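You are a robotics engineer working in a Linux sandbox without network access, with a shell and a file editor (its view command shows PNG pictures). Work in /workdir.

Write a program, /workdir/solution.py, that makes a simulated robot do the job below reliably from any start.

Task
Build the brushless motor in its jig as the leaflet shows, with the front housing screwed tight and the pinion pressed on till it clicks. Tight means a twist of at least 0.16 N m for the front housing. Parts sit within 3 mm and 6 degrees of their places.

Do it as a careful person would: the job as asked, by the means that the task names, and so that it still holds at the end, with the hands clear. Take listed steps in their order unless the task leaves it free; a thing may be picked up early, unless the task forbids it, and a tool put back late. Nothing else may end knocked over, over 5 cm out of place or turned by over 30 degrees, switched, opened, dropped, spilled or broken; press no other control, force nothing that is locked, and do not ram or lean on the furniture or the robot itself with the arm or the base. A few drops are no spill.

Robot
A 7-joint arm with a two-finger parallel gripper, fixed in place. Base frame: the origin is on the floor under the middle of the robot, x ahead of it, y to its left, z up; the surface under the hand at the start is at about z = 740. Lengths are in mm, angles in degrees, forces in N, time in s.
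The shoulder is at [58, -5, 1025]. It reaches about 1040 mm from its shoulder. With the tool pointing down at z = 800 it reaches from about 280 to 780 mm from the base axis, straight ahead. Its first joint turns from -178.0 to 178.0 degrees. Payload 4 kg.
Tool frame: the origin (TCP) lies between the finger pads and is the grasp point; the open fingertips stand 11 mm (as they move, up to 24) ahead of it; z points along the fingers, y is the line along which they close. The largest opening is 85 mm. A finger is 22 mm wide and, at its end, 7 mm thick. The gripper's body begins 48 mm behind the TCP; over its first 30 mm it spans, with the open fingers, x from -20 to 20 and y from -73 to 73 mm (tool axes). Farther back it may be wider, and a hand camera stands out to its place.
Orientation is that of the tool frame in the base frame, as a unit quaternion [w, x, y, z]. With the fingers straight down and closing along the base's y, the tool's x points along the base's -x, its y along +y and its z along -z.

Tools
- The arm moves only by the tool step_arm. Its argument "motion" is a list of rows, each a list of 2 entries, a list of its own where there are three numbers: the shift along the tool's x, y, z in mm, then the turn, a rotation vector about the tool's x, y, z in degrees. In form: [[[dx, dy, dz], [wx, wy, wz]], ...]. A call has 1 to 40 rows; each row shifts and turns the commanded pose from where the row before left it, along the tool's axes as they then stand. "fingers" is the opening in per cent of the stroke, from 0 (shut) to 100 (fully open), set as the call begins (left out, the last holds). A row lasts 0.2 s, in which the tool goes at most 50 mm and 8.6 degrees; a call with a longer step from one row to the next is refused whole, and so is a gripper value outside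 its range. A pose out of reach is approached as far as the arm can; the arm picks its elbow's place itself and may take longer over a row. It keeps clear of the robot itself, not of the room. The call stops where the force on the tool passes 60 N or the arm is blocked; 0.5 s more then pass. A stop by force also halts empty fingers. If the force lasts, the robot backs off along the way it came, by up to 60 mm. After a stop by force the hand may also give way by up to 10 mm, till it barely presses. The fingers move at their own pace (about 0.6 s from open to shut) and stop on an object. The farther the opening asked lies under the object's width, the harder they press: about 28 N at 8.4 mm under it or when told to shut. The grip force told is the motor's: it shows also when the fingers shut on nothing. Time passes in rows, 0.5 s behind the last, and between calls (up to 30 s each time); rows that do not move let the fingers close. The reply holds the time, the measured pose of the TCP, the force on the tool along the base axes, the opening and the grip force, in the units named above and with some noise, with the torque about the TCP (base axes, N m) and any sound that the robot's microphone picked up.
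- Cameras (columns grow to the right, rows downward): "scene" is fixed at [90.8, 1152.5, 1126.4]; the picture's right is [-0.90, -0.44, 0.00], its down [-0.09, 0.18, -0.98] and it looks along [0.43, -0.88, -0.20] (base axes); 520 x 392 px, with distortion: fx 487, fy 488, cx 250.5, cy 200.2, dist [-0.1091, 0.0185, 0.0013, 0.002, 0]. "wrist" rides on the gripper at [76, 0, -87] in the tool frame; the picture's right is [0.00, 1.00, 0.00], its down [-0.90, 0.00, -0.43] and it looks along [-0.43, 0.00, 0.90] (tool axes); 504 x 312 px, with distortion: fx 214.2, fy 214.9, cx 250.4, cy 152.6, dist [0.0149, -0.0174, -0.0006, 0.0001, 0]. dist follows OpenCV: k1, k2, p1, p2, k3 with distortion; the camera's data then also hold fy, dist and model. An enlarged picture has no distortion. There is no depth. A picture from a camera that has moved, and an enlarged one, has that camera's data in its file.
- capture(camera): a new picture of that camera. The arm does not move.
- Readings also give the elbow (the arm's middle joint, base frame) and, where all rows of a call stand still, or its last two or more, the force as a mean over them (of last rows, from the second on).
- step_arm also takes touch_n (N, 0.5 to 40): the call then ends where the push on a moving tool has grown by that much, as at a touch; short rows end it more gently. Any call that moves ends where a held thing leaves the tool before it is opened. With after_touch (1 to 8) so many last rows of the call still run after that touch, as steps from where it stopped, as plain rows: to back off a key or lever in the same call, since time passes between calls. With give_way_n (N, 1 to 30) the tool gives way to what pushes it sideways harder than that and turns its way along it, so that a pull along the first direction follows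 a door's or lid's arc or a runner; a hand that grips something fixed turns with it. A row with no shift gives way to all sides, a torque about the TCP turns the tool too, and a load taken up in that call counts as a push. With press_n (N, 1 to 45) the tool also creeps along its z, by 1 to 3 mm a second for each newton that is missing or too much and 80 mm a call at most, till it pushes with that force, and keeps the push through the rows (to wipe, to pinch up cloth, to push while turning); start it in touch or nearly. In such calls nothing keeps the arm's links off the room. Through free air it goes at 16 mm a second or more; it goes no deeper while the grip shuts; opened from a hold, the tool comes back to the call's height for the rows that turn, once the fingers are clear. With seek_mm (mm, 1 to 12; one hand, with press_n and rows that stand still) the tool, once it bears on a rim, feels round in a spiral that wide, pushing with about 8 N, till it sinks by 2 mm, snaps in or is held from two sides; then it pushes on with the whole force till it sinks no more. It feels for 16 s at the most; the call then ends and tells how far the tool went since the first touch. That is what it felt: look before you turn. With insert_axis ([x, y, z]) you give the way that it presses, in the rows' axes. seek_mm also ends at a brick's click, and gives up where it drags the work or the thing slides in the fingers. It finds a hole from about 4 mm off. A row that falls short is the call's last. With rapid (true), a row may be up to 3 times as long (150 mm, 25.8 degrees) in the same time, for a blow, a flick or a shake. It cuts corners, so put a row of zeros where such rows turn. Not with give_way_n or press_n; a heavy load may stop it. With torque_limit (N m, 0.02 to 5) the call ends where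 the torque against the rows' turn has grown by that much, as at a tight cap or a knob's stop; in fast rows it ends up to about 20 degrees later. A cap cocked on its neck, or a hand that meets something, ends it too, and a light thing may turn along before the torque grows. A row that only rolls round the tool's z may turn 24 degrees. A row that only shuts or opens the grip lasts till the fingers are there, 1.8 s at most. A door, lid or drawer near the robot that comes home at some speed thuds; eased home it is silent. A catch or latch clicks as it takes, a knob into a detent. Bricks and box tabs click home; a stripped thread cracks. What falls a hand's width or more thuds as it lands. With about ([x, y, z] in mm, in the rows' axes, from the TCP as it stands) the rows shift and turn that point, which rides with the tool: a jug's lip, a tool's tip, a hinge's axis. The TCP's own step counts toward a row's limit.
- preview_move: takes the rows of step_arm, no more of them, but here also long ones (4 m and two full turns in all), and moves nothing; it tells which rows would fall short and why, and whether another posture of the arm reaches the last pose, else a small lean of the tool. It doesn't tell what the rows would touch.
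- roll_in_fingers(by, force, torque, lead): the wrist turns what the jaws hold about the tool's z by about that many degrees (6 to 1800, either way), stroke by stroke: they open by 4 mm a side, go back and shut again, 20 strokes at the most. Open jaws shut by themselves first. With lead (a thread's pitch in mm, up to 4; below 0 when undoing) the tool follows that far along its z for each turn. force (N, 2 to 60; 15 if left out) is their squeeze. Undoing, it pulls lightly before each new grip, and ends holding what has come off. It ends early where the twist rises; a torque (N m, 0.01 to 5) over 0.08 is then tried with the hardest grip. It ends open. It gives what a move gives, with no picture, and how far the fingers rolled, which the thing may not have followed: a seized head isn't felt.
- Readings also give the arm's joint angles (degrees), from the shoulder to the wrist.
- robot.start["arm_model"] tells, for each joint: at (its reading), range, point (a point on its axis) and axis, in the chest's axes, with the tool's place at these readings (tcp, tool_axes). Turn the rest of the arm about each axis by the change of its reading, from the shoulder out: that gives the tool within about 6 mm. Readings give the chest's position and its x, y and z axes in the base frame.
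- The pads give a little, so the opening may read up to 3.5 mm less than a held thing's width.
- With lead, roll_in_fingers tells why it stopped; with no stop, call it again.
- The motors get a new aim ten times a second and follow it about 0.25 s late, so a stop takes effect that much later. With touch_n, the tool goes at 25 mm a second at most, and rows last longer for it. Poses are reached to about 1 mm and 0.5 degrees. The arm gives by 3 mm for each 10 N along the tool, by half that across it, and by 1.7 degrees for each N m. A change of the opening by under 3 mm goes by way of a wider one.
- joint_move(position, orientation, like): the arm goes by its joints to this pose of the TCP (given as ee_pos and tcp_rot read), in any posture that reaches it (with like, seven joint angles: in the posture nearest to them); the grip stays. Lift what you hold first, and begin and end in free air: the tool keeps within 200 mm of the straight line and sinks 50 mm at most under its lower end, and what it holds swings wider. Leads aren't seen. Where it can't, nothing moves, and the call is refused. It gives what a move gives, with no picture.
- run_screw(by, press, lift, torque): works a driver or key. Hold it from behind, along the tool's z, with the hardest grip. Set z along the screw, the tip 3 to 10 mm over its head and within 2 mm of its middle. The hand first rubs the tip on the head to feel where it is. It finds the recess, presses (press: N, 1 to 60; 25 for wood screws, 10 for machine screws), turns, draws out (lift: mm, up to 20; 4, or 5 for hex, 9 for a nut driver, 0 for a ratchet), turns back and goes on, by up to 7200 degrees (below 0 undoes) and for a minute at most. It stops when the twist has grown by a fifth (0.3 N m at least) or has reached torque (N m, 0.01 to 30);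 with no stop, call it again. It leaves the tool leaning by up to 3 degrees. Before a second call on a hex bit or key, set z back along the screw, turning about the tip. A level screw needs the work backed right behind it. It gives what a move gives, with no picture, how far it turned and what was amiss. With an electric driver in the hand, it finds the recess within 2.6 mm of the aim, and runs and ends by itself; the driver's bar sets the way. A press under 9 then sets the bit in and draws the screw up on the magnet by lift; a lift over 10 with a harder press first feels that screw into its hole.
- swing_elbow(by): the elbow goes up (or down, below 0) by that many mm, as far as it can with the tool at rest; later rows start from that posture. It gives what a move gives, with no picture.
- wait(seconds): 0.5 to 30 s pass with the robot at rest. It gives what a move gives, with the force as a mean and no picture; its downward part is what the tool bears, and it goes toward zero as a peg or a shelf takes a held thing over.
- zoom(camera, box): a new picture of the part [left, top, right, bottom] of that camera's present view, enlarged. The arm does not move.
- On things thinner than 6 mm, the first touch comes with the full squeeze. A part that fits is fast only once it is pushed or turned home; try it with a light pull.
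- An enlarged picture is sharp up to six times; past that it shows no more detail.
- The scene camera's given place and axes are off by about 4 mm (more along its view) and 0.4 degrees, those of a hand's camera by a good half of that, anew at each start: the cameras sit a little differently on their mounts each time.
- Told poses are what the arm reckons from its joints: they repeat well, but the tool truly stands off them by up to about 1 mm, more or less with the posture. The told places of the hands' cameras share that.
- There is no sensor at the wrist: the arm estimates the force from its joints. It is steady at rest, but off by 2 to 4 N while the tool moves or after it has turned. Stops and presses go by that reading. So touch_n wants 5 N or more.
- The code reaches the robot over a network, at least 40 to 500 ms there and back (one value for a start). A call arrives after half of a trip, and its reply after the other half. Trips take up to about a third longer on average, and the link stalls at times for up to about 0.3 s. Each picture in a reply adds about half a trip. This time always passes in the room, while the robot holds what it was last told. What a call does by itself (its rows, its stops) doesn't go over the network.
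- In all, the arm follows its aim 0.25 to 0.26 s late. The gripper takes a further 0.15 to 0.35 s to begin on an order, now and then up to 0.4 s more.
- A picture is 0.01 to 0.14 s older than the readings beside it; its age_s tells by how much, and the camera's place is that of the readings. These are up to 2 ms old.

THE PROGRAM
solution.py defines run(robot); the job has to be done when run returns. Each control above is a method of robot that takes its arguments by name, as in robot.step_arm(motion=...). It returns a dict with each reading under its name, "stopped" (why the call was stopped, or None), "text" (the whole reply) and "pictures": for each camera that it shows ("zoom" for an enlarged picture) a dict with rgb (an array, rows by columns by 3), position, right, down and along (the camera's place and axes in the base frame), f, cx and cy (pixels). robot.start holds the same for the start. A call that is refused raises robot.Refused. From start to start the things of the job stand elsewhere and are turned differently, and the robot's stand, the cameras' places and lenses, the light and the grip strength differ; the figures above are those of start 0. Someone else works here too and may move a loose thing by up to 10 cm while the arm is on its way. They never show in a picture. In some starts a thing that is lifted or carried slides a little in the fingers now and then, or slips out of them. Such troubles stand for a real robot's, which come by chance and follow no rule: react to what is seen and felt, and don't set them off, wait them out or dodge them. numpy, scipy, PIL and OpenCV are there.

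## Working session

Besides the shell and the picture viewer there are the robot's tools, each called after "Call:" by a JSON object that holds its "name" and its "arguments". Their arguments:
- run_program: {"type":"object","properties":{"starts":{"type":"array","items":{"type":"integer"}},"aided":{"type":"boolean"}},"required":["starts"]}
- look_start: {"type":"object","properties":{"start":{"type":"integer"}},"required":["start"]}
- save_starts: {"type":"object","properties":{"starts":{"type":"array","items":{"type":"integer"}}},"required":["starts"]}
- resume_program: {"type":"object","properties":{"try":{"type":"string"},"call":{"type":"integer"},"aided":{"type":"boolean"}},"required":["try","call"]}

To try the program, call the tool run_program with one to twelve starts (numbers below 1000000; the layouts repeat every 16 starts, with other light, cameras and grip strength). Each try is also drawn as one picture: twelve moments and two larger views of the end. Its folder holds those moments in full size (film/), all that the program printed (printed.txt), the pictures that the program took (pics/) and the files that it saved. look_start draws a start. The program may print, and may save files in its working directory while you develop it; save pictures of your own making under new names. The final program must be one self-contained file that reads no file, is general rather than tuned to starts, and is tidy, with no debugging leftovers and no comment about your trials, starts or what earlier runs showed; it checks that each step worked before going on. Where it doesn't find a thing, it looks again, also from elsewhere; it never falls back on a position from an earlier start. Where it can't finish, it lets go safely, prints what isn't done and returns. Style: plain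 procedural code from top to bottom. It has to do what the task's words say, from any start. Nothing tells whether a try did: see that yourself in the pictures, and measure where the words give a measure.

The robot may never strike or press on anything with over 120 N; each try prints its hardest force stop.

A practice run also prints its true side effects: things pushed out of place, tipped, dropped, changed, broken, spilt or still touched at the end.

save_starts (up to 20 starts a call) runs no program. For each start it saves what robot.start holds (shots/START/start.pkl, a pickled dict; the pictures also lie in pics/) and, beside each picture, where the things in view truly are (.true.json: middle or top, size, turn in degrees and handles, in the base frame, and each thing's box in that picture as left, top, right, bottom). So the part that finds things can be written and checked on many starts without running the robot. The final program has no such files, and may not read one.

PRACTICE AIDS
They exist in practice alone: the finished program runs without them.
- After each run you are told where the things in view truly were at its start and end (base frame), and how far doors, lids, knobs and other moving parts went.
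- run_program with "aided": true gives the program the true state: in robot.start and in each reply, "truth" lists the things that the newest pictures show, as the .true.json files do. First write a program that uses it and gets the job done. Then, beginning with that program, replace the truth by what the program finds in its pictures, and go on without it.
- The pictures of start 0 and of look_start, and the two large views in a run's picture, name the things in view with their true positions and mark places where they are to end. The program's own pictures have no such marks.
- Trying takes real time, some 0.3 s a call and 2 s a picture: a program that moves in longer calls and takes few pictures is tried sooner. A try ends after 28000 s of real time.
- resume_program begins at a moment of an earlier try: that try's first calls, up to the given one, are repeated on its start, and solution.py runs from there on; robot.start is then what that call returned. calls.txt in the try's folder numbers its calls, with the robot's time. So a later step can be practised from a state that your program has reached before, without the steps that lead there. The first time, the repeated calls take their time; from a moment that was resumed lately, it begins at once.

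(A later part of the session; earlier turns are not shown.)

```bash
cd /workdir && cat src/g_job.py; cat src/dev.py src/stress.py
```

```text
# ---------------------------------------------------------------- looking

def picture_of_box(box):
    reply = S.robot.zoom(camera="wrist", box=[int(round(edge)) for edge in box])
    return make_view(reply["pictures"]["zoom"], S.p, S.R, S.width)


def picture_of(points, margin):
    """An enlarged picture from the hand's camera that takes in the points with a margin (mm) round them."""
    lens = S.lens
    camera = SimpleNamespace(eye=S.p + S.R @ lens.eye, axes=S.R @ lens.axes, f=lens.f, centre=lens.centre)
    pixels, pad = project(camera, points), margin / pixel_size(camera, points.mean(0))
    low, high = pixels.min(0) - pad, pixels.max(0) + pad
    half = np.clip(((high - low) / lens.size).max(), 1 / 6, 1) * lens.size / 2
    centre = np.clip((low + high) / 2, half, lens.size - half)
    return picture_of_box([*(centre - half), *(centre + half)])


def look_down_on(point, height, shift=np.zeros(3), rolls=(-90, 90, -45, 45, 0)):
    """Holds the hand at least height above a point, and shifted from it as far as there is room."""
    points, now = obstacles(), S.reply["joint angles"][6]
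    out = heading(bearing(point - S.shoulder))
    options = []
    for rise, roll, share in itertools.product((0, 25, 50, 80, 120), rolls, (1, 0.6, 0)):
        R = tool_pose(point, roll)
        p = within_reach(point + (height + rise) * UP - 10 * R[:, 0] + 15 * out, R) - 15 * out
        p = within_reach(p + share * shift + 15 * out, R) - 15 * out
        short = max(0, 16 - clearance(p, R, S.width, points, TABLE + 12, S.held))
        options.append((strain(p, R) + 5 * short + rise / 6 + abs(roll - now) / 45 + 30 * (1 - share), p, R))
    travel(*min(options, key=lambda option: option[0])[1:])


def inward(point, distance):
    return -distance * heading(bearing(point - S.shoulder))


def look_twice(points, margin, way=None):
    """Two pictures of the points from places a hand's width apart, or from far to both ends of a way."""
    top = at_height(points.mean(0), points[:, 2].max())
    shifts, rolls, views = [0 * UP, inward(top, 85)], (-90, 90, -45, 45, 0), []
    if way is not None:
        shifts, rolls = [110 * way, -110 * way], [wrap(bearing(way) - bearing(top - S.shoulder) + a) for a in (-90, 90)]
    for shift in sorted(shifts, key=lambda shift: flat_distance(top + shift, S.p)):
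        look_down_on(top, max(60, TABLE + 130 - top[2]), shift, rolls)
        views.append(picture_of(points, margin))
    return views


def survey_from(azimuth, radius=570):
    p = at_height(S.shoulder + radius * heading(azimuth), TABLE + 300)
    if "jig" in S.things:
        travel(p, tool_pose(p, -90))
    elif not jump(p, tool_pose(p, -90)):
        raise Stuck("the hand can't get over the table")
    S.survey.append(picture_of_box(np.tile(S.lens.size, 2) * [1 / 6, 0, 5 / 6, 2 / 3]))
    return S.survey[-1]


def on_the_table(view, spot):
    ray = spot + np.linspace(0, 0.8, 30)[:, None] * (view.eye - spot)
    return (300 < flat_distance(spot, S.shoulder) < 920 and not hidden_by_fingers(view, spot[None])[0]
            and (S.leaflet is None or leaflet_gap(ray).min() > -4))


def candidates(name, views):
    """Where a loose part may be, the likeliest first."""
    seen = [part for view in views for part in sightings(name, view, (), on_the_table) if part.score > 0.3]
    taken, found = [middle(part) for other, part in S.things.items() if other != name], []
    for part in sorted(seen, key=lambda part: -part.score):
        if all(flat_distance(middle(part), place) > 16 for place in taken):
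            taken.append(middle(part))
            found.append(part)
    return found


def whole_build():
    """The jig and the parts in it as one thing."""
    levels = {"jig": 0, **{name: STEPS[name].seat for name in S.done}}
    SHAPES["build"] = make_shape([(*ring[:2], *(ring[2:] + level), colour) for name, level in levels.items()
                                  for ring, colour in zip(SHAPES[name].rings, SHAPES[name].colours)])
    return "build"


def find_jig(first):
    """Sweeps to both sides from a bearing till the jig shows on its plate; gives the place of its foot."""
    corners = grid(([1, 0, 0], [-32, 32]), ([0, 1, 0], [-32, 32]), (UP, [PLATE[2]]))
    for azimuth in sorted(first + np.arange(-198, 200, 18), key=lambda a: abs(a - first) + abs(a) / 3):
        if abs(azimuth) < 105:
            view = survey_from(azimuth)
            for jig in sorted(sightings(whole_build(), view, (), on_the_table), key=lambda jig: -jig.score):
                if jig.score > 0.33 and np.nansum(colour_at([view], "plate", jig.p + corners)) > 1.5:
                    return at_height(jig.p, TABLE)
    raise Stuck("the jig is nowhere to be seen")


def survey():
    """Finds the jig, the leaflet behind it and the parts round it."""
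    jig = body("jig", find_jig(bearing(S.p - S.shoulder)))
    out = bearing(jig.p - S.shoulder)
    for offset in np.arange(-48, 49, 16) * (1 if bearing(S.p - S.shoulder) < out else -1):
        survey_from(out + offset + 4)
    S.jig_axes = plate_axes(jig, S.survey)
    S.leaflet = leaflet_foot(jig, S.jig_axes, S.survey)
    S.things["jig"] = jig
    found = [part for name in STEPS for part in candidates(name, S.survey)[:3]]
    for part in sorted(found, key=lambda part: -part.score):
        if part.name not in S.things and all(flat_distance(middle(part), middle(p)) > 16 for p in S.things.values()):
            S.things[part.name] = part


def shift_build(shift):
    for part in built():
        part.p = part.p + shift * [1, 1, 0]


def check_jig():
    """Makes sure of where the jig stands, and finds it anew if it has been moved."""
    steps = np.arange(-15, 16, 1.5)
    shifts = grid(([1, 0, 0], steps), ([0, 1, 0], steps))
    for _ in range(3):
        build = body(whole_build(), S.things["jig"].p)
        look_down_on(build.p, build.shape.height + 110, inward(build.p, 45))
        view = picture_of(surface(build), 20)
        others = [from_tool(S.held, S.p, S.R)] if S.held else []
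        seen = recognise([moved(build, dz * UP) for dz in (0, -4, 4)], [view], others, shifts, (3, 3, 1, 0.01, 0.01))
        if seen.score > GOOD_FIT:
            return shift_build(seen.p - build.p)
        shift_build(find_jig(bearing(build.p - S.shoulder) + 4) - build.p)
        S.jig_axes = plate_axes(S.things["jig"], S.survey[-1:])
    raise Stuck("the jig can't be made out")


def measure_jig():
    """Looks at the empty jig from three sides, which also tells how the camera truly sits on the hand."""
    steps = np.arange(-14, 15.0)
    shifts = grid(([1, 0, 0], steps), ([0, 1, 0], steps))
    for _ in range(3):
        jig, views = S.things["jig"], []
        for roll in (-120, 0, 120):
            look_down_on(jig.p, 135, rolls=[roll])
            views.append(picture_of(surface(jig), 14))
        poses = [moved(jig, dz * UP) for dz in (-6, -3, 0, 3, 6)]
        sights = [recognise(poses, [view], (), shifts, (3, 3, 3, 0.01, 0.01)) for view in views]
        if min(sight.score for sight in sights) > GOOD_FIT + 0.07:
            S.things["jig"] = calibrate(sights, views)
            for view in S.survey:
                mount(view, S.mount)
            S.boards = board_points(S.things["jig"], S.jig_axes, S.survey)
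            return
        check_jig()
    raise Stuck("the jig can't be made out")


def inspect(name, place, levels=(0,)):
    """Looks closely for a part near a place, resting at one of the levels above the table; None if it isn't there."""
    shape, steps = SHAPES[name], np.arange(-15, 16, 1.5)
    reach = max(shape.radius, shape.height / 2)
    frame = grid(([1, 0, 0], [-reach, reach]), ([0, 1, 0], [-reach, reach]), (UP, [levels[0], levels[-1] + shape.height]))
    shifts = grid(([1, 0, 0], steps), ([0, 1, 0], steps), (UP, [-8, -4, 0, 4, 9]))

    def best(views, place, levels, care):
        poses = [pose for level in levels for pose in resting_poses(name, at_height(place, TABLE + level + 8), care)]
        return recognise(poses, views, built(), shifts, tries=40)

    for _ in range(2):
        views = look_twice(at_height(place, TABLE) + frame, 12)
        part = best(views, place, levels, 1)
        if GOOD_FIT - 0.18 < part.score < SURE_FIT:
            odd = best(views, middle(part), [max(0, underside(part) - TABLE - 8)], 2)
            part = max(part, odd, key=lambda part: part.score)
        off_centre, place = flat_distance(middle(part), place) > 10, middle(part)
        if part.score > SURE_FIT or part.score < GOOD_FIT - 0.1 or not off_centre:
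            break
    if part.score > GOOD_FIT - 0.05 and is_lying(part):
        views = look_twice(surface(part), 8, heading(bearing(part.R[:, 2])))
        near = grid(*[(axis, [-1.5, 0, 1.5]) for axis in np.eye(3)])
        part = max((recognise([pose], views, built(), near) for pose in (part, end_for_end(part))), key=lambda p: p.score)
    if part.score < GOOD_FIT:
        return None
    if name in REVERSIBLE and part.R[2, 2] < 0:
        part = end_for_end(part)
    for axis in (UP, -UP, heading(bearing(part.R[:, 2]))):
        if angle(part.R[:, 2], axis) < 2.5:
            part = fit(moved(part, 0, turn_onto(part.R[:, 2], axis)), views, built(), (2, 2, 2, 0.01, 0.01), (1, 0.7))
    S.things[name] = moved(part, max(0, TABLE - 0.5 - underside(part)) * UP)
    S.things[name].score = part.score
    return S.things[name]


def locate(name):
    """Finds a part: where it was last, then round there, on the jig, and at last all over the table."""
    jig, last = S.things["jig"], S.things.get(name)
    on_jig = np.arange(15, top_of_build() - TABLE + 10, 18)
    last = last and middle(last)
    if last is not None:
        near_jig = flat_distance(last, jig.p) < 45
        part = inspect(name, last, on_jig if near_jig else (0,))
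        if part:
            return part
        del S.things[name]
    centre = jig.p if last is None else last
    out, home = bearing(centre - S.shoulder), bearing(jig.p - S.shoulder)
    rounds = [[(out + 4, 570)], [(out - 10, 570), (out + 18, 570)],
              [(home + a, 600) for a in range(-56, 65, 15)], [(home + a, 400) for a in range(66, -67, -22)]]
    for stations in rounds:
        views = [survey_from(np.clip(azimuth, -110, 110), radius) for azimuth, radius in stations]
        for guess in [part for part in candidates(name, views)[:3] if part.score > 0.38 or len(stations) > 2]:
            close = flat_distance(middle(guess), jig.p) < 90
            part = inspect(name, middle(guess), (0, 18) if close else (0,))
            if part:
                return part
    part = inspect(name, jig.p, on_jig)
    if part:
        return part
    raise Stuck(f"the {name} is nowhere to be seen")


def find_again(part, view, others, spread):
    """Fits a part that should be about where it is expected; searches a little if it isn't."""
    seen = fit(part, [view], others, spread)
    if seen.score < SURE_FIT:
        steps = np.arange(-7, 8.0)
        shifts = grid(([1, 0, 0], steps), ([0, 1, 0], steps))
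        seen = max(seen, recognise([part], [view], others, shifts, spread), key=lambda p: p.score)
    return seen


# ---------------------------------------------------------------- handling

def open_and_leave(opening):
    """Lets go and draws the fingers back till they are clear of what they held."""
    part = from_tool(S.held, S.p, S.R)
    S.things[part.name], S.held = part, None
    set_fingers(opening)
    back = max(0, tip_reach(S.width) - ((surface(part) - S.p) @ S.R[:, 2]).min())
    move(S.aim_p - min(back + 12, 60) * S.aim_R[:, 2], step=8)


def pick(part, grip):
    """Grips a part and lifts it clear."""
    name, along = part.name, grip.R[:, 2]
    offset = grip.p - middle(part)
    S.failed.append(grip)
    back = np.clip(tip_reach(grip.width) - ((surface(part) - grip.p) @ along).min() + 14, 25, 60)
    if abs(S.width - grip.opening) > 2:
        set_fingers(grip.opening)
    travel(grip.p - back * along, grip.R)
    for stage in ("above", "around"):
        part = find_again(part, picture_of(surface(part), 8), built(), (3, 3, 0.1, 0.1, 0.1))
        if part.score < GOOD_FIT:
            move(grip.p - back * along, step=8)
            raise Again(f"the {name} is no longer where it was")
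        S.things[name], goal = part, middle(part) + offset
        if stage == "around":
            settle(at_height(goal, max(goal[2], S.p[2])))
            break
        settle(goal - back * along)
        if not move(goal, step=3, touch_n=7):
            short = (goal - S.p) @ along
            move(S.p - (1.2 if short < 2 else back) * along, step=4)
            if short >= 2:
                raise Again(f"the fingers met something beside the {name}")
    set_fingers(0)
    if not -4 < S.width - grip.width < 2:
        set_fingers(grip.opening)
        move(S.aim_p - back * along, step=8)
        raise Again(f"the fingers didn't close on the {name}")
    S.held, S.held_width = gripped(part, S.p, S.R), S.width
    start, in_jig = S.aim_p, flat_distance(part.p, S.things["jig"].p) < 12
    rise = top_of_build() + 8 - part.p[2] if in_jig else 0
    lifted = move(start + max(22, rise) * UP, step=2 if in_jig else 4, touch_n=8)
    check_hold()
    if not lifted and S.p[2] < start[2] + 12:
        move(start, step=2)
        open_and_leave(grip.opening)
        raise Again(f"the {name} is held fast")
    S.failed.pop()


def see_hold(view):
    """Checks how the part lies in the fingers, and follows it if it has slid; False if it can't be made out."""
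    part = from_tool(S.held, S.p, S.R)
    ray, side = unit(middle(part) - view.eye), S.R[:, 1]
    across = np.cross(side, ray)
    seen = fit(part, [view], (), (2, 1, 0.05, 0.4, 0.4), axes=np.array([across, side, ray]).T)
    swings = (0,) if angle(S.R[:, 2], -UP) < 20 else (0, -4, 4, -9, 9, -16, 16, -25, 25)
    pads = S.p + (tip_reach(S.width) - 9) * S.R[:, 2] - middle(part)
    poses = [moved(part, pads - turn(side, a) @ pads - drop * UP, turn(side, a)) for drop in range(1, 22, 4) for a in swings]
    shifts = grid((UP, np.arange(-2, 2.1, 0.8)), (side, [-0.7, 0, 0.7]))
    slid = recognise(poses, [view], (), shifts, (0.5, 0.5, 2, 1, 1))
    unmoved = abs((middle(seen) - middle(part)) @ across) < 0.8
    if slid.score > seen.score + (0.08 if unmoved else -0.03):
        seen, unmoved = slid, False
    if seen.score < GOOD_FIT - 0.1 * unmoved:
        return False
    S.held = to_tool(seen, S.p, S.R)
    return True


def set_down():
    """Stands the held part on a bare place on the table, as upright as the hand allows."""
    name = S.held.name
    tilt, lift = tilt_when_set_down(S.held, S.width)
    points = obstacles(name)
    for spot in free_spots(name, S.p):
        cost, p, R = best_placing(S.held, S.width, spot + lift * UP, 50, points, TABLE - 2, tilt)
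        if cost < 25:
            break
    else:
        raise Stuck(f"there is no room to put the {name} down")
    travel(p + 45 * UP, R)
    move(p + 20 * UP, step=8, touch_n=8)
    move(p - 4 * UP, step=1.5, touch_n=6)
    check_hold()
< truncated lines 315-367 >
...= STEPS[S.held.name], S.things["jig"].p[2]
    for _ in range(3):
        target = aim_over_jig()
        if target is None:
            break
        move(*over_target(target, max(held_level(), top_of_build() + 14 - foot)), step=8)
        settle(*over_target(target, top_of_build() + 6 - foot))
        if held_level() > job.catches[0] + 8 and lower_to(job.catches[0] + 3):
            settle(*over_target(target, job.catches[0] + 3))
        for catch in job.catches:
            if not lower_to(max(job.release, catch - 7)):
                feel_for_hole()
        for _ in range(3):
            if held_level() < job.release + 1 or lower_to(job.release):
                break
        if held_level() < job.catches[0] - 4:
            if S.reply["stopped"]:
                move(S.p + 0.8 * UP)
            open_and_leave(min(85, S.width + 12))
            return True
        move(S.p + (top_of_build() + 14 - foot - held_level()) * UP, step=4)
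        check_hold()
    return False


# ---------------------------------------------------------------- the steps in the jig

def look_at_build(name, level):
    """Measures the build anew, and the part that should be at a level in it; None if that isn't there."""
    part = body(name, S.things["jig"].p + level * UP)
    landmark = S.things["front housing" if "front housing" in S.done else "jig"]
    views = look_twice(np.concatenate([surface(part), surface(landmark)]), 6)
    others = [thing for thing in built() if thing is not landmark]
    seen = fit(landmark, views, others + [part], (2, 2, 0.05, 0.01, 0.01))
    if seen.score > GOOD_FIT:
        shift_build(seen.p - landmark.p)
        part.p = S.things["jig"].p + level * UP
    steps = np.arange(-2, 2.1, 1.0)
    shifts = grid(([1, 0, 0], steps), ([0, 1, 0], steps), (UP, np.arange(-2, 14.0)))
    part = max(fit(part, views, built(), (1, 1, 2, 2, 2)), recognise([part], views, built(), shifts, (1, 1, 2, 2, 2)),
               key=lambda part: part.score)
    if part.score < GOOD_FIT:
        return None
    S.things[name] = part
    return part


def height_over_seat(part):
    """How far a part stands above its seat; infinite if it is askew or beside it."""
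    jig = S.things["jig"]
    if part is None or flat_distance(middle(part), jig.p) > 2.5 or angle(part.R[:, 2], UP) > 5:
        return np.inf
    return part.p[2] - jig.p[2] - STEPS[part.name].seat


def upright_pose(p, width, name):
    """Fingers straight down at p, rolled so that the hand is clear and the wrist has room."""
    points, now = obstacles(name), S.reply["joint angles"][6]
    return max((tool_pose(p, roll) for roll in sorted(range(-120, 121, 30), key=lambda roll: abs(roll - now))),
               key=lambda R: min(10, round(clearance(p, R, width, points, TABLE))))


def push_home(part, force):
    """Presses on top of a part with the shut fingers."""
    p = part.p + part.R[:, 2] * part.shape.height + tip_reach(0) * UP
    set_fingers(0)
    travel(p + 16 * UP, upright_pose(p, 0, part.name))
    settle(p + 3 * UP)
    note(S.robot.step_arm(motion=[STILL] * 12, press_n=force))
    move(at_height(S.p, p[2] + 20), step=6)


def reach_round(housing, roll):
    """Brings the open fingers down round the housing where it stands on the build."""
    job = STEPS[housing.name]
    p = at_height(housing.p, housing.p[2] + job.low + tip_reach(job.width))
    set_fingers(job.width + 14)
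    travel(p + 45 * UP, tool_pose(p, roll))
    seen = find_again(housing, picture_of(surface(housing), 6), built(), (2, 2, 0.1, 0.1, 0.1))
    p = at_height(middle(seen), p[2])
    if seen.score < GOOD_FIT or not move(p + 5 * UP, step=4, touch_n=7):
        raise Again("the front housing isn't where it was")
    settle(p)


def screw(housing, degrees):
    """Turns the housing on its thread, till the twist rises; below 0 undoes it."""
    reach_round(housing, 0)
    for _ in range(4 if degrees > 0 else 1):
        if note(S.robot.roll_in_fingers(by=degrees, lead=np.sign(degrees) * PITCH, torque=0.22, force=20))["stopped"]:
            break
    set_fingers(STEPS[housing.name].width + 14)
    move(S.p + 45 * UP, step=8)


def twist_check(housing):
    """Twists the housing on with the hardest grip; True once it stands still while the fingers slide round it."""
    def look():
        return fit(housing, [picture_of(surface(housing), 5)], built(), (1, 1, 0.5, 0.1, 0.1))

    reach_round(housing, 45)
    after = look()
    for _ in range(5):
        set_fingers(0)
        note(S.robot.step_arm(motion=[[[0, 0, 0], [0, 0, 2]]] * 10, torque_limit=0.6))
        set_fingers(STEPS[housing.name].width + 14)
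        before, after = after, look()
        turned = (bearing(before.R[:, 0]) - bearing(after.R[:, 0]) + 20) % 60 - 20
        tight = turned < 3 and min(before.score, after.score) > GOOD_FIT
        if tight:
            break
    move(S.p + 45 * UP, step=8)
    return tight


def screw_tight(housing):
    """Screws the housing down till it is seen to be home and tight; False if its thread doesn't take."""
    for _ in range(3):
        screw(housing, 1200)
        housing = look_at_build(housing.name, STEPS[housing.name].seat)
        if housing is None:
            raise Again("the front housing isn't where it was")
        if height_over_seat(housing) < IN_PLACE and twist_check(housing):
            return True
    if height_over_seat(housing) < IN_PLACE:
        raise Stuck("the front housing doesn't get tight")
    screw(housing, -720)
    return False


def finish(part):
    """Does what a part needs once it is in the jig; True when it is home."""
    if part.name == "front housing":
        return height_over_seat(part) < 7.5 and screw_tight(part)
    if part.name == "pinion" and "snap" not in S.sounds and height_over_seat(part) < 12:
        for force in (15, 25, 40):
            push_home(part, force)
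            if "snap" in S.sounds:
                break
        part = look_at_build(part.name, STEPS[part.name].seat)
    return abs(height_over_seat(part)) < IN_PLACE


def recover():
    """After a mishap: takes the hand straight up and makes sure of the jig."""
    move(within_reach(at_height(S.p, max(S.p[2], TABLE + 200)), S.R), step=10)
    check_hold()
    check_jig()


def take(part):
    """Picks a part up; where there is no grip on it, makes room by picking up its neighbour or eases it into the jig."""
    grip = plan_grasp(part)
    if grip is not None:
        return pick(part, grip)
    if flat_distance(middle(part), S.things["jig"].p) < 8:
        return push_home(part, 8)
    loose = [thing for name, thing in S.things.items() if name not in ("jig", part.name, *S.done)]
    for neighbour in sorted(loose, key=lambda thing: flat_distance(middle(thing), middle(part)))[:1]:
        if flat_distance(middle(neighbour), middle(part)) < 90:
            neighbour = locate(neighbour.name)
            grip = plan_grasp(neighbour)
            if grip is not None:
                return pick(neighbour, grip)
    raise Again(f"there is no way to grip the {part.name}")


def install(name):
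    """Works on one part till it is seen to be home, from wherever it is found."""
    job, part, troubled = STEPS[name], None, False
    S.sounds, S.failed = "", []
    for _ in range(20):
        try:
            if troubled:
                recover()
            troubled = False
            if S.held is None:
                part = part or locate(name)
                if finish(part):
                    return
                take(S.things[name])
            if S.held is None or S.held.name == name and insert():
                part = look_at_build(name, job.release + 1 if name == "front housing" else job.seat)
            else:
                set_down()
                part = None
        except Again as trouble:
            print(f"{trouble}; looking again")
            part, troubled = None, True
    raise Stuck(f"the {name} doesn't go into its place")


def clear_hand():
    """Puts down whatever is still held and takes the hand up and away."""
    try:
        if S.held is not None:
            set_down()
    except (Again, Stuck) as trouble:
        print(trouble)
    if S.held is not None:
        move(at_height(S.p, TABLE), step=3, touch_n=6)
        open_and_leave(min(85, S.width + 12))
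    p = at_height(S.p, max(S.p[2], TABLE + 260))
    move(within_reach(p, S.R), step=15)


def run(robot):
    start = robot.start
    S.robot, S.sounds, S.held, S.leaflet, S.mount = robot, "", None, None, np.zeros(6)
    S.things, S.done, S.survey, S.boards = {}, [], [], np.zeros((0, 3))
    S.shoulder = np.array(start["chest position"], float) + [60, 0, 0]
    note(start)
    first = make_view(start["pictures"]["wrist"], S.p, S.R, S.width)
    S.lens = SimpleNamespace(eye=(first.eye - S.p) @ S.R, axes=S.R.T @ first.axes, f=first.f, centre=first.centre,
                             size=first.size)
    try:
        survey()
        measure_jig()
        for name in STEPS:
            install(name)
            S.done.append(name)
            print(f"the {name} is in place")
    except (Again, Stuck, robot.Refused) as trouble:
        print(f"{trouble}. Not done: {', '.join(name for name in STEPS if name not in S.done)}")
    clear_hand()


# ======== development only
import pickle, time, traceback, functools
_L = open('dev.txt', 'w')
_V = []
_T = {}
def dl(*a):
    print('%6.1f' % S.reply['time_s'], *a, file=_L, flush=True)
def _fmt(x):
    if isinstance(x, SimpleNamespace) and hasattr(x, 'shape'):
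        t = _T.get(x.name)
        e = '' if t is None or not hasattr(x, 'score') or abs(x.p[2]) < 300 else ' err%s t%d y%d' % ((middle(x) - t['centre'] - (x.name == 'jig') * 0).round(1).tolist(), t.get('tilt', 0), t.get('yaw', 0))
        return '<%s %s tilt %.1f b%.0f s %.2f%s>' % (x.name, middle(x).round(1).tolist(), angle(x.R[:, 2], UP), bearing(x.R[:, 2]), x.score, e)
    if isinstance(x, SimpleNamespace) and hasattr(x, 'opening'):
        return '<grip w %d slant %.0f roll %.0f open %d cost %.0f>' % (x.width, angle(x.R[:, 2], -UP), posture(x.p, x.R)[6], x.opening, x.cost)
    if isinstance(x, SimpleNamespace): return '<>'
    if isinstance(x, np.ndarray): return str(x.round(1).tolist()) if x.size <= 6 else '[..]'
    if isinstance(x, (list, tuple)): return '[' + ','.join(_fmt(y) for y in x[:3]) + ']'
    if isinstance(x, (float, np.floating)): return '%.2f' % x
    return str(x)
def _wrap(name, args=True):
    f = globals()[name]
    @functools.wraps(f)
    def g(*a, **k):
        t = time.process_time()
        try:
            r = f(*a, **k)
        except Exception as e:
            dl(name, 'RAISED', repr(e)); raise
        dl(name, _fmt(a[0]) if args and a else '', '->', _fmt(r), '(%.1fs)' % (time.process_time() - t) if time.process_time() - t > 1.5 else '', ('held ' + _fmt(S.held) + ' world ' + _fmt(from_tool(S.held, S.p, S.R))) if S.held is not None and name in ('see_hold', 'pick') else '')
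        return r
    globals()[name] = g
for _n in ['inspect', 'plan_grasp', 'find_again', 'see_hold', 'look_at_build', 'lower_to', 'feel_for_hole', 'set_down', 'twist_check', 'push_home', 'screw_tight', 'screw', 'candidates', 'find_jig', 'check_jig', 'aim_over_jig']:
    _wrap(_n)
for _n in ['pick', 'insert', 'calibrate', 'leaflet_foot']:
    _wrap(_n, False)
class _Robot:
    def __init__(s, r): s.r = r; s.start = r.start; s.Refused = r.Refused; s.n = 0
    def __getattr__(s, name):
        def call(**k):
            s.n += 1
            r = getattr(s.r, name)(**k)
            for t in r.get('truth') or []: _T[{'motor jig': 'jig', 'brass pinion': 'pinion'}.get(t['name'], t['name'])] = t
            extra = [l for l in r['text'].split('\n') if l.split(':')[0] not in ('time_s', 'ee_pos', 'tcp_rot', 'contact_force', 'moment', 'grip_width', 'finger_force', 'joint angles', 'elbow', "joints allow a turn about the tool's z of", 'chest position', 'chest axes', 'mean force')]
            if name == 'zoom':
                _V.append(dict(n=s.n, pic=r['pictures']['zoom'], p=S.p, R=S.R, width=S.width, truth=r.get('truth'), mount=S.mount.copy(), held=S.held and (S.held.name, S.held.p, S.held.R), things={k: (v.p.copy(), v.R.copy()) for k, v in S.things.items()}, done=list(S.done)))
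                dl('   #%d zoom %d' % (s.n, len(_V) - 1))
            elif extra or 'touch_n' in k or 'press_n' in k or 'fingers' in k or 'torque_limit' in k:
                dl('   #%d' % s.n, name, {a: b for a, b in k.items() if a not in ('motion', 'like', 'orientation')}, r['ee_pos'], 'F', r['contact_force'], 'Mz', r['moment'][2], 'w', r['grip_width'], r['finger_force'], 'q', np.round(r['joint angles']).astype(int).tolist(), *extra)
            return r
        return call
_run = run
def run(robot):
    try:
        _run(_Robot(robot))
    except Exception:
        print(traceback.format_exc()[-900:])
    finally:
        dl('mount', S.mount.round(2))
        pickle.dump(_V, open('log.pkl', 'wb'))


# ======== development only: drops each part on purpose to try the recovery
_rng = np.random.default_rng()
_dropped = {}
_TILT = 0
class _Skip(Exception): pass
_aim, _install = aim_over_jig, install
def aim_over_jig():
    name = S.held.name
    cost, p, R = placing_in_jig(S.held, S.width)
    if cost == np.inf or not goes_straight_in(S.held, 8):
        return None
    if name in _dropped:
        if getattr(S, 'aborted', False):
            set_down(); raise _Skip()
        return _aim()
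    _dropped[name] = 1
    goal = within_reach(p + (top_of_build() + 14 - (p + R @ S.held.p)[2]) * UP, R)
    over = _rng.random() < 0.22
    t = 1 if over else _rng.uniform(0.15, 1)
    start = S.aim_p.copy()
    q = start + t * (goal - start) + at_height(_rng.normal(0, 1.0, 3), 0)
    way = unit(goal - start) * (not over)
    q = q - 25 * way
    points = obstacles(name)
    Q = R if t > 0.5 else S.aim_R
    if _TILT and not over:
        Q2 = turn(heading(_rng.uniform(0, 360)), _rng.uniform(0.5, 1) * _TILT) @ Q
        Q = Q2 if reachable(q + 20 * UP, Q2) else Q
    while not over and min(clearance(q + d * way, Q, S.width, points, TABLE + 12, S.held) for d in (0, 25, 50)) < 8:
        q = q + 5 * UP
    travel(within_reach(q, Q), Q)
    if over:
        settle(q - 8 * UP)
    note(S.robot.step_arm(motion=[[(S.aim_R.T @ way * 16).tolist(), [0, 0, 0]]] * 3, fingers=float(min(100, (S.width + 8) / 0.85))))
    dl('DROP', name, 't %.2f' % t, 'height %.0f' % (underside(from_tool(S.held, S.p, S.R)) - TABLE))
    move(within_reach(S.p + 50 * UP, S.R), step=10)
    set_fingers(0)
    check_hold()
def install(name):
    try:
        return _install(name)
    except Stuck as e:
        print('STUCK', e); dl('STUCK', e)
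    S.aborted = True
    for other in list(STEPS)[list(STEPS).index(name) + 1:]:
        try:
            if S.held is not None: set_down()
            _install(other)
        except _Skip:
            print('recovered', other)
        except (Stuck, Again) as e:
            print('STUCK', e); dl('STUCK', e)
    raise Stuck('aborted')
```

```bash
cd /workdir && sed -n 305,375p src/g_job.py; cat vlib.py; cat ev.sh; cat /tmp/ed.py /tmp/v1.py
```

```text
    for spot in free_spots(name, S.p):
        cost, p, R = best_placing(S.held, S.width, spot + lift * UP, 50, points, TABLE - 2, tilt)
        if cost < 25:
            break
    else:
        raise Stuck(f"there is no room to put the {name} down")
    travel(p + 45 * UP, R)
    move(p + 20 * UP, step=8, touch_n=8)
    move(p - 4 * UP, step=1.5, touch_n=6)
    check_hold()
    move(S.p + 0.8 * UP)
    open_and_leave(min(85, S.width + 12))


def over_target(target, level):
    """The tool pose that holds the part upright with its underside at a level over the target."""
    R = turn_onto(S.aim_R @ S.held.R[:, 2], UP) @ S.aim_R
    return at_height(target, S.things["jig"].p[2] + level) - R @ S.held.p, R


def held_level():
    return (S.p + S.R @ S.held.p)[2] - S.things["jig"].p[2]


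def lower_to(level):
    """Lowers the held part till it is at a level or bears on something."""
    move(S.aim_p + (level - held_level()) * UP, step=2, touch_n=7)
    check_hold()
    return held_level() < level + 3


def feel_for_hole():
    down = S.R.T @ -UP
    note(S.robot.step_arm(motion=[STILL] * 2, press_n=9, seek_mm=4, insert_axis=down.tolist()))
    check_hold()


def aim_over_jig():
    """Holds the part over the build and sees both in one picture; gives where to put it, or None if the hold is bad."""
    name = S.held.name
    job, jig = STEPS[name], S.things["jig"]
    cost, p, R = placing_in_jig(S.held, S.width)
    if cost == np.inf or not goes_straight_in(S.held, 8):
        return None
    beside = 45 * heading(bearing(R @ (S.held.p - S.lens.eye))) * (angle(R[:, 2], -UP) < 25)
    travel(within_reach(p + beside + (top_of_build() + 14 - (p + R @ S.held.p)[2]) * UP, R), R)
    landmark = S.things[job.landmark]
    view = picture_of(np.concatenate([surface(from_tool(S.held, S.p, S.R)), surface(landmark)]), 5)
    if not see_hold(view):
        return None
    others = [part for part in built() if part is not landmark] + [from_tool(S.held, S.p, S.R)]
    seen = find_again(landmark, view, others, (2, 2, 0.05, 0.01, 0.01))
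    if seen.score < GOOD_FIT:
        raise Again("the jig isn't where it was")
    aim = jig.p
    if name == "cooling fan":
        aim = S.things["rotor"].p + S.things["rotor"].R[:, 2] * SHAPES["rotor"].height
    return aim + seen.p - landmark.p


def insert():
    """Lowers the held part into the jig and lets go; False, and it is still held, if it won't go in."""
    job, foot = STEPS[S.held.name], S.things["jig"].p[2]
    for _ in range(3):
        target = aim_over_jig()
        if target is None:
            break
        move(*over_target(target, max(held_level(), top_of_build() + 14 - foot)), step=8)
        settle(*over_target(target, top_of_build() + 6 - foot))
        if held_level() > job.catches[0] + 8 and lower_to(job.catches[0] + 3):
            settle(*over_target(target, job.catches[0] + 3))
import pickle,glob,sys,time
sys.path.insert(0,'/workdir')
from mont import mont
for f in ['a_head','b_motion','c_shapes','d_vision']+[x for x in ['e_find','f_plan','g_job'] if glob.glob('/workdir/src/'+x+'.py')]:
    exec(compile(open('/workdir/src/'+f+'.py').read(),f+'.py','exec'))
S.mount=np.zeros(6); S.shoulder=np.array([60.,0,1025]); S.table=740.
NM={'motor jig':'jig','brass pinion':'pinion'}
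def nm(n): return NM.get(n,n)
def load(d): return pickle.load(open(d+'/log.pkl','rb'))
def vw(e): return make_view(e['pic'],e['p'],e['R'],e['width'])
def tr(e,n):
    for t in e['truth'] or []:
        if nm(t['name'])==n: return t
def from_truth(t):
    n=nm(t['name']); c=np.array(t['centre'],float)
    if n=='jig': return body(n,[c[0],c[1],740])
    return body(n,c-UP*SHAPES[n].height/2)
def draw(view,parts,others=(),k=2,details=True):
    im=cv2.resize(view.rgb[:,:,::-1].clip(0,255).astype(np.uint8),None,fx=k,fy=k,interpolation=cv2.INTER_CUBIC)
    for p in parts:
        P,N,_=contour(p,view,[o for o in list(others)+list(parts) if o is not p],details)
        if not len(P): continue
        px,cl=nearest_edges(view,P,N,max(1.6,0.6/pixel_size(view,middle(p))))
        for u,n,c in zip(project(view,P),N,cl):
            t=np.array([n[1],-n[0]])*1.5
            a,b=((u+0.5)*k-0.5-t*k)*16,((u+0.5)*k-0.5+t*k)*16
            cv2.line(im,tuple(a.astype(int).tolist()),tuple(b.astype(int).tolist()),(0,255,0) if c>0.4 else (255,0,255),1,cv2.LINE_AA,4)
    return im
RUNS=sorted(glob.glob('/workdir/runs/01[23]_start1??'))
def truths(d): return {nm(k):v for k,v in pickle.load(open(d+'/truth.pkl','rb')).items()}
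def behind(T,p):
    j=T['jig']; return (np.array(p)-j['centre'])@heading(j['yaw']+90)
def restore(e):
    S.mount=e['mount']; S.things={k:body(k,*v) for k,v in e['things'].items()}; S.done=list(e['done']); S.p,S.R,S.width=e['p'],e['R'],e['width']
    S.held=e['held'] and body(*e['held'])
#!/bin/bash
# notable events in runs
for d in "$@"; do echo "== $d"; grep -h "DROP\|STUCK\|RAISED\| inspect \|plan_grasp\|-> None *$\|False\|feel_for_hole\|set_down\|push_home\|heard\|left the tool\|passed its limit\|fell short" $d/dev.txt | grep -v " pick  -> None\| screw <\|twist at the wrist\|heard: snap\|check_jig  ->\|insert RAISED\|aim_over_jig  -> None\|insert  -> False" | sed -e 's/plan_grasp <.*> -> /   plan /' -e 's/inspect [a-z ]* -> /insp /' -e 's/ s 0.00//' -e 's/ ([0-9.]*s) *$//' -e 's/{.position.: \[[^]]*\]}//' | grep -v "plan <grip w [0-9]* slant 0 roll [-0-9]* open [0-9]* cost [0-9]>" | cut -c1-${W:-170}; done
def sub(path, old, new, count=1):
    s=open(path).read(); assert old in s, (path, old[:60]); open(path,'w').write(s.replace(old,new,count))
def between(path, a, b, new):
    s=open(path).read(); i=s.index(a); j=s.index(b,i) if b else len(s); open(path,'w').write(s[:i]+new+s[j:])
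exec(open('/workdir/vlib.py').read())
ims=[]
for a in sys.argv[1:]:
    d,idx=a.split(':'); L=load('runs/'+d)
    for i in idx.split(','):
        im=L[int(i)]['pic']['rgb'][:,:,::-1].copy(); im=cv2.resize(im,(504,312)); cv2.putText(im,d[4:]+' '+i,(5,15),0,0.5,(255,0,255),1); ims.append(im)
while len(ims)%3: ims.append(ims[0]*0)
cv2.imwrite('pics/a.png',np.vstack([np.hstack(ims[i:i+3]) for i in range(0,len(ims),3)]))
```

```bash
cd /workdir && ls runs | tail -15; free -m; ps aux --sort=-rss | head -8; grep -n -v "^ *[0-9.]* *#" runs/017_start7/dev.txt | sed -n '/DROP heat/,$p' | head -60
```

```text
016_start3
016_start8
016_start9
017_start0
017_start1
017_start10
017_start11
017_start2
017_start3
017_start4
017_start5
017_start6
017_start7
017_start8
017_start9
               total        used        free      shared  buff/cache   available
Mem:            3984         340        3430          13         440        3644
Swap:              0           0           0
USER       PID %CPU %MEM    VSZ   RSS TTY      STAT START   TIME COMMAND
root         1  0.2  0.2  62672 11840 ?        S<Ll 04:31   0:52 /process_api --firecracker-init --addr 0.0.0.0:2024 --max-ws-buffer-size 32768 --block-local-connections --log-vsock-port 5002 --control-vsock-port 5001 --listen-vsock-port 2024 --tcp-readiness-only --auth-required
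agent     5335  0.0  0.1   7112  4228 ?        R    09:31   0:00 ps aux --sort=-rss
agent      442  0.0  0.0   6240  3704 ?        Ss   04:32   0:00 bash /dev/fd/3
agent     5329  0.0  0.0   6240  3524 ?        S    09:31   0:00 bash /dev/fd/3
agent     5336  0.0  0.0   7696  3252 ?        S    09:31   0:00 head -8
agent     5330  0.0  0.0   5980  3036 ?        S    09:31   0:00 bash /dev/fd/3
387:1019.5 DROP heat sink t 1.00 height 123
389:1023.0 insert RAISED Again('the heat sink slipped out of the fingers')
391:1025.5 check_jig  -> None  
394:1029.1 inspect heat sink -> <heat sink [595.7, 67.1, 799.2] tilt 19.2 b89 s 0.00 err[0.7, -2.9, 9.2] t0 y99> (18.9s) 
395:1029.1 plan_grasp <heat sink [595.7, 67.1, 799.2] tilt 19.2 b89 s 0.00 err[0.7, -2.9, 9.2] t0 y99> -> <grip w 58 slant 19 roll 44 open 74 cost 8>  
398:1054.6 find_again <heat sink [595.7, 67.1, 799.2] tilt 19.2 b89 s 0.00 err[0.7, -2.9, 9.2] t0 y99> -> <heat sink [595.0, 68.4, 799.2] tilt 19.2 b89 s 0.37 err[0.0, -1.6, 9.2] t0 y99>  
399:1055.7 pick RAISED Again('the heat sink is no longer where it was')
401:1060.2 check_jig  -> None  
404:1063.7 inspect heat sink -> <heat sink [594.9, 66.8, 805.6] tilt 31.2 b80 s 0.45 err[-0.1, -3.2, 15.6] t0 y99> (19.7s) 
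405:1063.7 plan_grasp <heat sink [594.9, 66.8, 805.6] tilt 31.2 b80 s 0.45 err[-0.1, -3.2, 15.6] t0 y99> -> <grip w 58 slant 31 roll 16 open 84 cost 17> (1.7s) 
408:1089.8 find_again <heat sink [594.9, 66.8, 805.6] tilt 31.2 b80 s 0.45 err[-0.1, -3.2, 15.6] t0 y99> -> <heat sink [594.9, 71.6, 805.6] tilt 31.2 b80 s 0.17 err[-0.1, 1.6, 15.6] t0 y99>  
409:1090.9 pick RAISED Again('the heat sink is no longer where it was')
411:1096.7 check_jig  -> None  
414:1100.4 inspect heat sink -> <heat sink [595.5, 68.1, 793.9] tilt 10.3 b87 s 0.60 err[0.5, -1.9, 3.9] t0 y99> (11.6s) 
415:1100.4 plan_grasp <heat sink [595.5, 68.1, 793.9] tilt 10.3 b87 s 0.60 err[0.5, -1.9, 3.9] t0 y99> -> <grip w 58 slant 25 roll 65 open 74 cost 18> (4.2s) 
418:1122.5 find_again <heat sink [595.5, 68.1, 793.9] tilt 10.3 b87 s 0.60 err[0.5, -1.9, 3.9] t0 y99> -> <heat sink [595.1, 68.3, 793.9] tilt 10.3 b87 s 0.45 err[0.1, -1.7, 3.9] t0 y99>  
421:1130.0 find_again <heat sink [595.1, 68.3, 793.9] tilt 10.3 b87 s 0.45 err[0.1, -1.7, 3.9] t0 y99> -> <heat sink [594.8, 68.3, 793.9] tilt 10.2 b87 s 0.40 err[-0.2, -1.7, 3.9] t0 y99>  
424:1136.3 pick RAISED Again('the heat sink slipped out of the fingers')
428:1157.6 find_jig RAISED Again('the hand was stopped on its way')
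429:1157.6 check_jig RAISED Again('the hand was stopped on its way')
433:1168.7 find_jig 11.41 -> [626.9, -97.5, 740.0]  
435:1171.8 check_jig  -> None  
438:1178.0 inspect heat sink -> None (3.3s) 
440:1185.0 candidates heat sink -> []  
443:1191.3 candidates heat sink -> []  
453:1224.6 candidates heat sink -> [] (1.7s) 
461:1247.7 candidates heat sink -> []  
464:1257.6 inspect heat sink -> <heat sink [627.5, -98.7, 797.6] tilt 0.0 b103 s 0.65 err[0.5, -0.7, 0.6] t1 y-96> (8.5s) 
465:1257.6 plan_grasp <heat sink [627.5, -98.7, 797.6] tilt 0.0 b103 s 0.65 err[0.5, -0.7, 0.6] t1 y-96> -> <grip w 58 slant 0 roll -90 open 74 cost 10> (3.5s) 
468:1273.2 find_again <heat sink [627.5, -98.7, 797.6] tilt 0.0 b103 s 0.65 err[0.5, -0.7, 0.6] t1 y-96> -> <heat sink [627.3, -98.9, 797.5] tilt 0.0 b103 s 0.69 err[0.3, -0.9, 0.5] t1 y-96>  
471:1280.2 find_again <heat sink [627.3, -98.9, 797.5] tilt 0.0 b103 s 0.69 err[0.3, -0.9, 0.5] t1 y-96> -> <heat sink [627.3, -98.8, 797.5] tilt 0.0 b97 s 0.67 err[0.3, -0.8, 0.5] t1 y-96>  
475:1295.8 pick  -> None  held <heat sink [-0.5, 0.0, 20.3] tilt 179.7 b-180 s 0.00> world <heat sink [627.9, -98.4, 879.7] tilt 0.1 b5 s 0.00 err[-0.1, -0.4, 0.7] t1 y-96>
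477:1298.7 see_hold <> -> True  held <heat sink [0.0, -0.0, 20.6] tilt 179.4 b178 s 0.00> world <heat sink [634.7, -53.6, 884.2] tilt 0.4 b69 s 0.00 err[0.7, -0.6, 0.2] t1 y-96>
478:1298.7 find_again <front housing [627.6, -97.5, 812.3] tilt 0.1 b51 s 0.76 err[0.6, -0.5, -6.7] t1 y-74> -> <front housing [627.5, -96.2, 812.4] tilt 0.1 b51 s 0.38 err[0.5, 0.8, -6.6] t1 y-74>  
479:1298.7 aim_over_jig  -> [627.5, -96.0, 740.0]  
481:1306.6 lower_to 103 -> True  
483:1310.6 lower_to 93 -> True  
485:1316.9 lower_to 39.50 -> False  
487:1318.4 lower_to 39.50 -> False  
489:1320.0 lower_to 39.50 -> False  
491:1323.8 insert  -> True  
494:1328.7 look_at_build heat sink -> None  
497:1332.4 inspect heat sink -> <heat sink [627.5, -97.2, 797.3] tilt 0.0 b76 s 0.68 err[0.5, -0.2, 0.3] t1 y-96> (7.9s) 
498:1332.4 plan_grasp <heat sink [627.5, -97.2, 797.3] tilt 0.0 b76 s 0.68 err[0.5, -0.2, 0.3] t1 y-96> -> <grip w 58 slant 0 roll -90 open 74 cost 11> (3.3s) 
501:1346.7 find_again <heat sink [627.5, -97.2, 797.3] tilt 0.0 b76 s 0.68 err[0.5, -0.2, 0.3] t1 y-96> -> <heat sink [627.6, -97.2, 797.3] tilt 0.0 b48 s 0.72 err[0.6, -0.2, 0.3] t1 y-96>  
504:1353.4 find_again <heat sink [627.6, -97.2, 797.3] tilt 0.0 b48 s 0.72 err[0.6, -0.2, 0.3] t1 y-96> -> <heat sink [627.6, -97.2, 797.3] tilt 0.0 b71 s 0.70 err[0.6, -0.2, 0.3] t1 y-96>  
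508:1369.2 pick  -> None  held <heat sink [0.6, 0.0, 20.7] tilt 179.9 b-180 s 0.00> world <heat sink [627.4, -97.3, 878.4] tilt 0.2 b167 s 0.00 err[0.4, -0.3, 0.4] t1 y-96>
510:1372.2 see_hold <> -> True  held <heat sink [1.0, 0.2, 21.0] tilt 179.5 b-157 s 0.00> world <heat sink [635.2, -53.4, 884.2] tilt 0.4 b86 s 0.00 err[0.2, -0.4, 0.2] t1 y-96>
511:1372.2 find_again <front housing [627.6, -97.5, 812.3] tilt 0.1 b51 s 0.76 err[0.6, -0.5, -6.7] t1 y-74> -> <front housing [627.6, -95.4, 812.4] tilt 0.1 b51 s 0.40 err[0.6, 1.6, -6.6] t1 y-74>  
512:1372.2 aim_over_jig  -> [627.7, -95.2, 740.0]  
514:1378.4 lower_to 103 -> True  
516:1384.2 lower_to 93 -> True  
518:1390.4 lower_to 39.50 -> False  
520:1391.9 lower_to 39.50 -> False  
522:1393.1 lower_to 39.50 -> False  
524:1396.4 insert  -> True  
527:1401.3 look_at_build heat sink -> <heat sink [628.0, -96.5, 797.0] tilt 1.2 b61 s 0.73 err[-0.0, -0.5, 0.0] t1 y-96>  
528:1401.3 plan_grasp <heat sink [628.0, -96.5, 797.0] tilt 1.2 b61 s 0.73 err[-0.0, -0.5, 0.0] t1 y-96> -> <grip w 58 slant 1 roll -91 open 74 cost 12> (3.6s) 
531:1410.0 find_again <heat sink [628.0, -96.5, 797.0] tilt 1.2 b61 s 0.73 err[-0.0, -0.5, 0.0] t1 y-96> -> <heat sink [628.1, -96.6, 797.0] tilt 1.2 b60 s 0.70 err[0.1, -0.6, 0.0] t1 y-96>  
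534:1413.4 find_again <heat sink [628.1, -96.6, 797.0] tilt 1.2 b60 s 0.70 err[0.1, -0.6, 0.0] t1 y-96> -> <heat sink [628.1, -96.8, 797.0] tilt 1.2 b60 s 0.67 err[0.1, -0.8, -0.0] t1 y-96>  
```

```bash
cd /workdir && sed -n 385,425p runs/017_start7/dev.txt | cut -c1-260
```

```text
1011.8 pick  -> None  held <heat sink [-0.1, 0.0, 20.3] tilt 180.0 b0 s 0.00> world <heat sink [697.6, 7.7, 775.1] tilt 0.2 b-72 s 0.00 err[0.6, -0.3, 0.1] t0 y86>
1017.7    #601 step_arm {'fingers': 76.11764705882354} [595.2, 69.1, 896.5] F [-0.4, -0.2, -0.5] Mz -0.02 w 65.1 0.1 q [7, 39, 0, 79, 0, 62, 30]
1019.5 DROP heat sink t 1.00 height 123
1021.2    #603 step_arm {'fingers': 0.0} [595.2, 69.6, 946.8] F [0.1, 0.9, -1.4] Mz -0.15 w 0.0 27.2 q [7, 36, 0, 75, 0, 70, 30]
1023.0 insert RAISED Again('the heat sink slipped out of the fingers')
1025.5    #606 zoom 127
1025.5 check_jig  -> None  
1027.2    #608 zoom 128
1029.1    #610 zoom 129
1029.1 inspect heat sink -> <heat sink [595.7, 67.1, 799.2] tilt 19.2 b89 s 0.00 err[0.7, -2.9, 9.2] t0 y99> (18.9s) 
1029.1 plan_grasp <heat sink [595.7, 67.1, 799.2] tilt 19.2 b89 s 0.00 err[0.7, -2.9, 9.2] t0 y99> -> <grip w 58 slant 19 roll 44 open 74 cost 8>  
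1029.1    #611 step_arm {'fingers': 87.05882352941177} [589.0, 61.8, 948.4] F [-0.4, -0.7, -1.0] Mz 0.04 w 74.5 0.1 q [7, 35, 0, 76, 0, 69, 46]
1054.6    #614 zoom 130
1054.6 find_again <heat sink [595.7, 67.1, 799.2] tilt 19.2 b89 s 0.00 err[0.7, -2.9, 9.2] t0 y99> -> <heat sink [595.0, 68.4, 799.2] tilt 19.2 b89 s 0.37 err[0.0, -1.6, 9.2] t0 y99>  
1055.7 pick RAISED Again('the heat sink is no longer where it was')
1060.2    #618 zoom 131
1060.2 check_jig  -> None  
1061.9    #620 zoom 132
1063.7    #622 zoom 133
1063.7 inspect heat sink -> <heat sink [594.9, 66.8, 805.6] tilt 31.2 b80 s 0.45 err[-0.1, -3.2, 15.6] t0 y99> (19.7s) 
1063.7 plan_grasp <heat sink [594.9, 66.8, 805.6] tilt 31.2 b80 s 0.45 err[-0.1, -3.2, 15.6] t0 y99> -> <grip w 58 slant 31 roll 16 open 84 cost 17> (1.7s) 
1063.7    #623 step_arm {'fingers': 98.82352941176471} [589.3, 59.6, 949.3] F [-0.6, 0.3, -2.8] Mz -0.13 w 84.5 0.0 q [6, 35, 0, 76, 0, 69, 46]
1089.8    #626 zoom 134
1089.8 find_again <heat sink [594.9, 66.8, 805.6] tilt 31.2 b80 s 0.45 err[-0.1, -3.2, 15.6] t0 y99> -> <heat sink [594.9, 71.6, 805.6] tilt 31.2 b80 s 0.17 err[-0.1, 1.6, 15.6] t0 y99>  
1090.9 pick RAISED Again('the heat sink is no longer where it was')
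1096.7    #631 zoom 135
1096.7 check_jig  -> None  
1098.5    #633 zoom 136
1100.4    #635 zoom 137
1100.4 inspect heat sink -> <heat sink [595.5, 68.1, 793.9] tilt 10.3 b87 s 0.60 err[0.5, -1.9, 3.9] t0 y99> (11.6s) 
1100.4 plan_grasp <heat sink [595.5, 68.1, 793.9] tilt 10.3 b87 s 0.60 err[0.5, -1.9, 3.9] t0 y99> -> <grip w 58 slant 25 roll 65 open 74 cost 18> (4.2s) 
1100.4    #636 step_arm {'fingers': 87.05882352941177} [588.3, 58.8, 948.8] F [1.2, -0.7, -2.2] Mz -0.1 w 74.5 0.0 q [6, 34, 0, 77, 0, 69, 46]
1122.5    #640 zoom 138
1122.5 find_again <heat sink [595.5, 68.1, 793.9] tilt 10.3 b87 s 0.60 err[0.5, -1.9, 3.9] t0 y99> -> <heat sink [595.1, 68.3, 793.9] tilt 10.3 b87 s 0.45 err[0.1, -1.7, 3.9] t0 y99>  
1127.0    #646 step_arm {'touch_n': 7} [594.5, 75.1, 815.5] F [-0.4, -1.2, 0.5] Mz 0.11 w 74.5 0.0 q [21, 49, 0, 81, 28, 60, 65]
1130.0    #647 zoom 139
1130.0 find_again <heat sink [595.1, 68.3, 793.9] tilt 10.3 b87 s 0.45 err[0.1, -1.7, 3.9] t0 y99> -> <heat sink [594.8, 68.3, 793.9] tilt 10.2 b87 s 0.40 err[-0.2, -1.7, 3.9] t0 y99>  
1131.2    #649 step_arm {'fingers': 0.0} [594.4, 75.0, 815.5] F [-0.2, -0.7, 0.8] Mz 0.07 w 58.1 34.1 q [21, 49, 0, 81, 28, 60, 65]
1133.3    #650 step_arm {'touch_n': 8} [594.3, 75.6, 830.8] F [-3.4, -0.9, 0.8] Mz 0.04 w 45.1 33.2 q [21, 47, 0, 82, 29, 60, 65] stopped in row 12: the force on the tool changed by as much as was asked; the commanded pose now lies on the row's line, as far al
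1136.3 pick RAISED Again('the heat sink slipped out of the fingers')
1143.2    #654 zoom 140
```

```bash
cd /workdir && rm -f pics/a.png && OMP_NUM_THREADS=1 python /tmp/v1.py 017_start7:127,128,129,132,133,136,137,138,139
```

```text
(no output)
```

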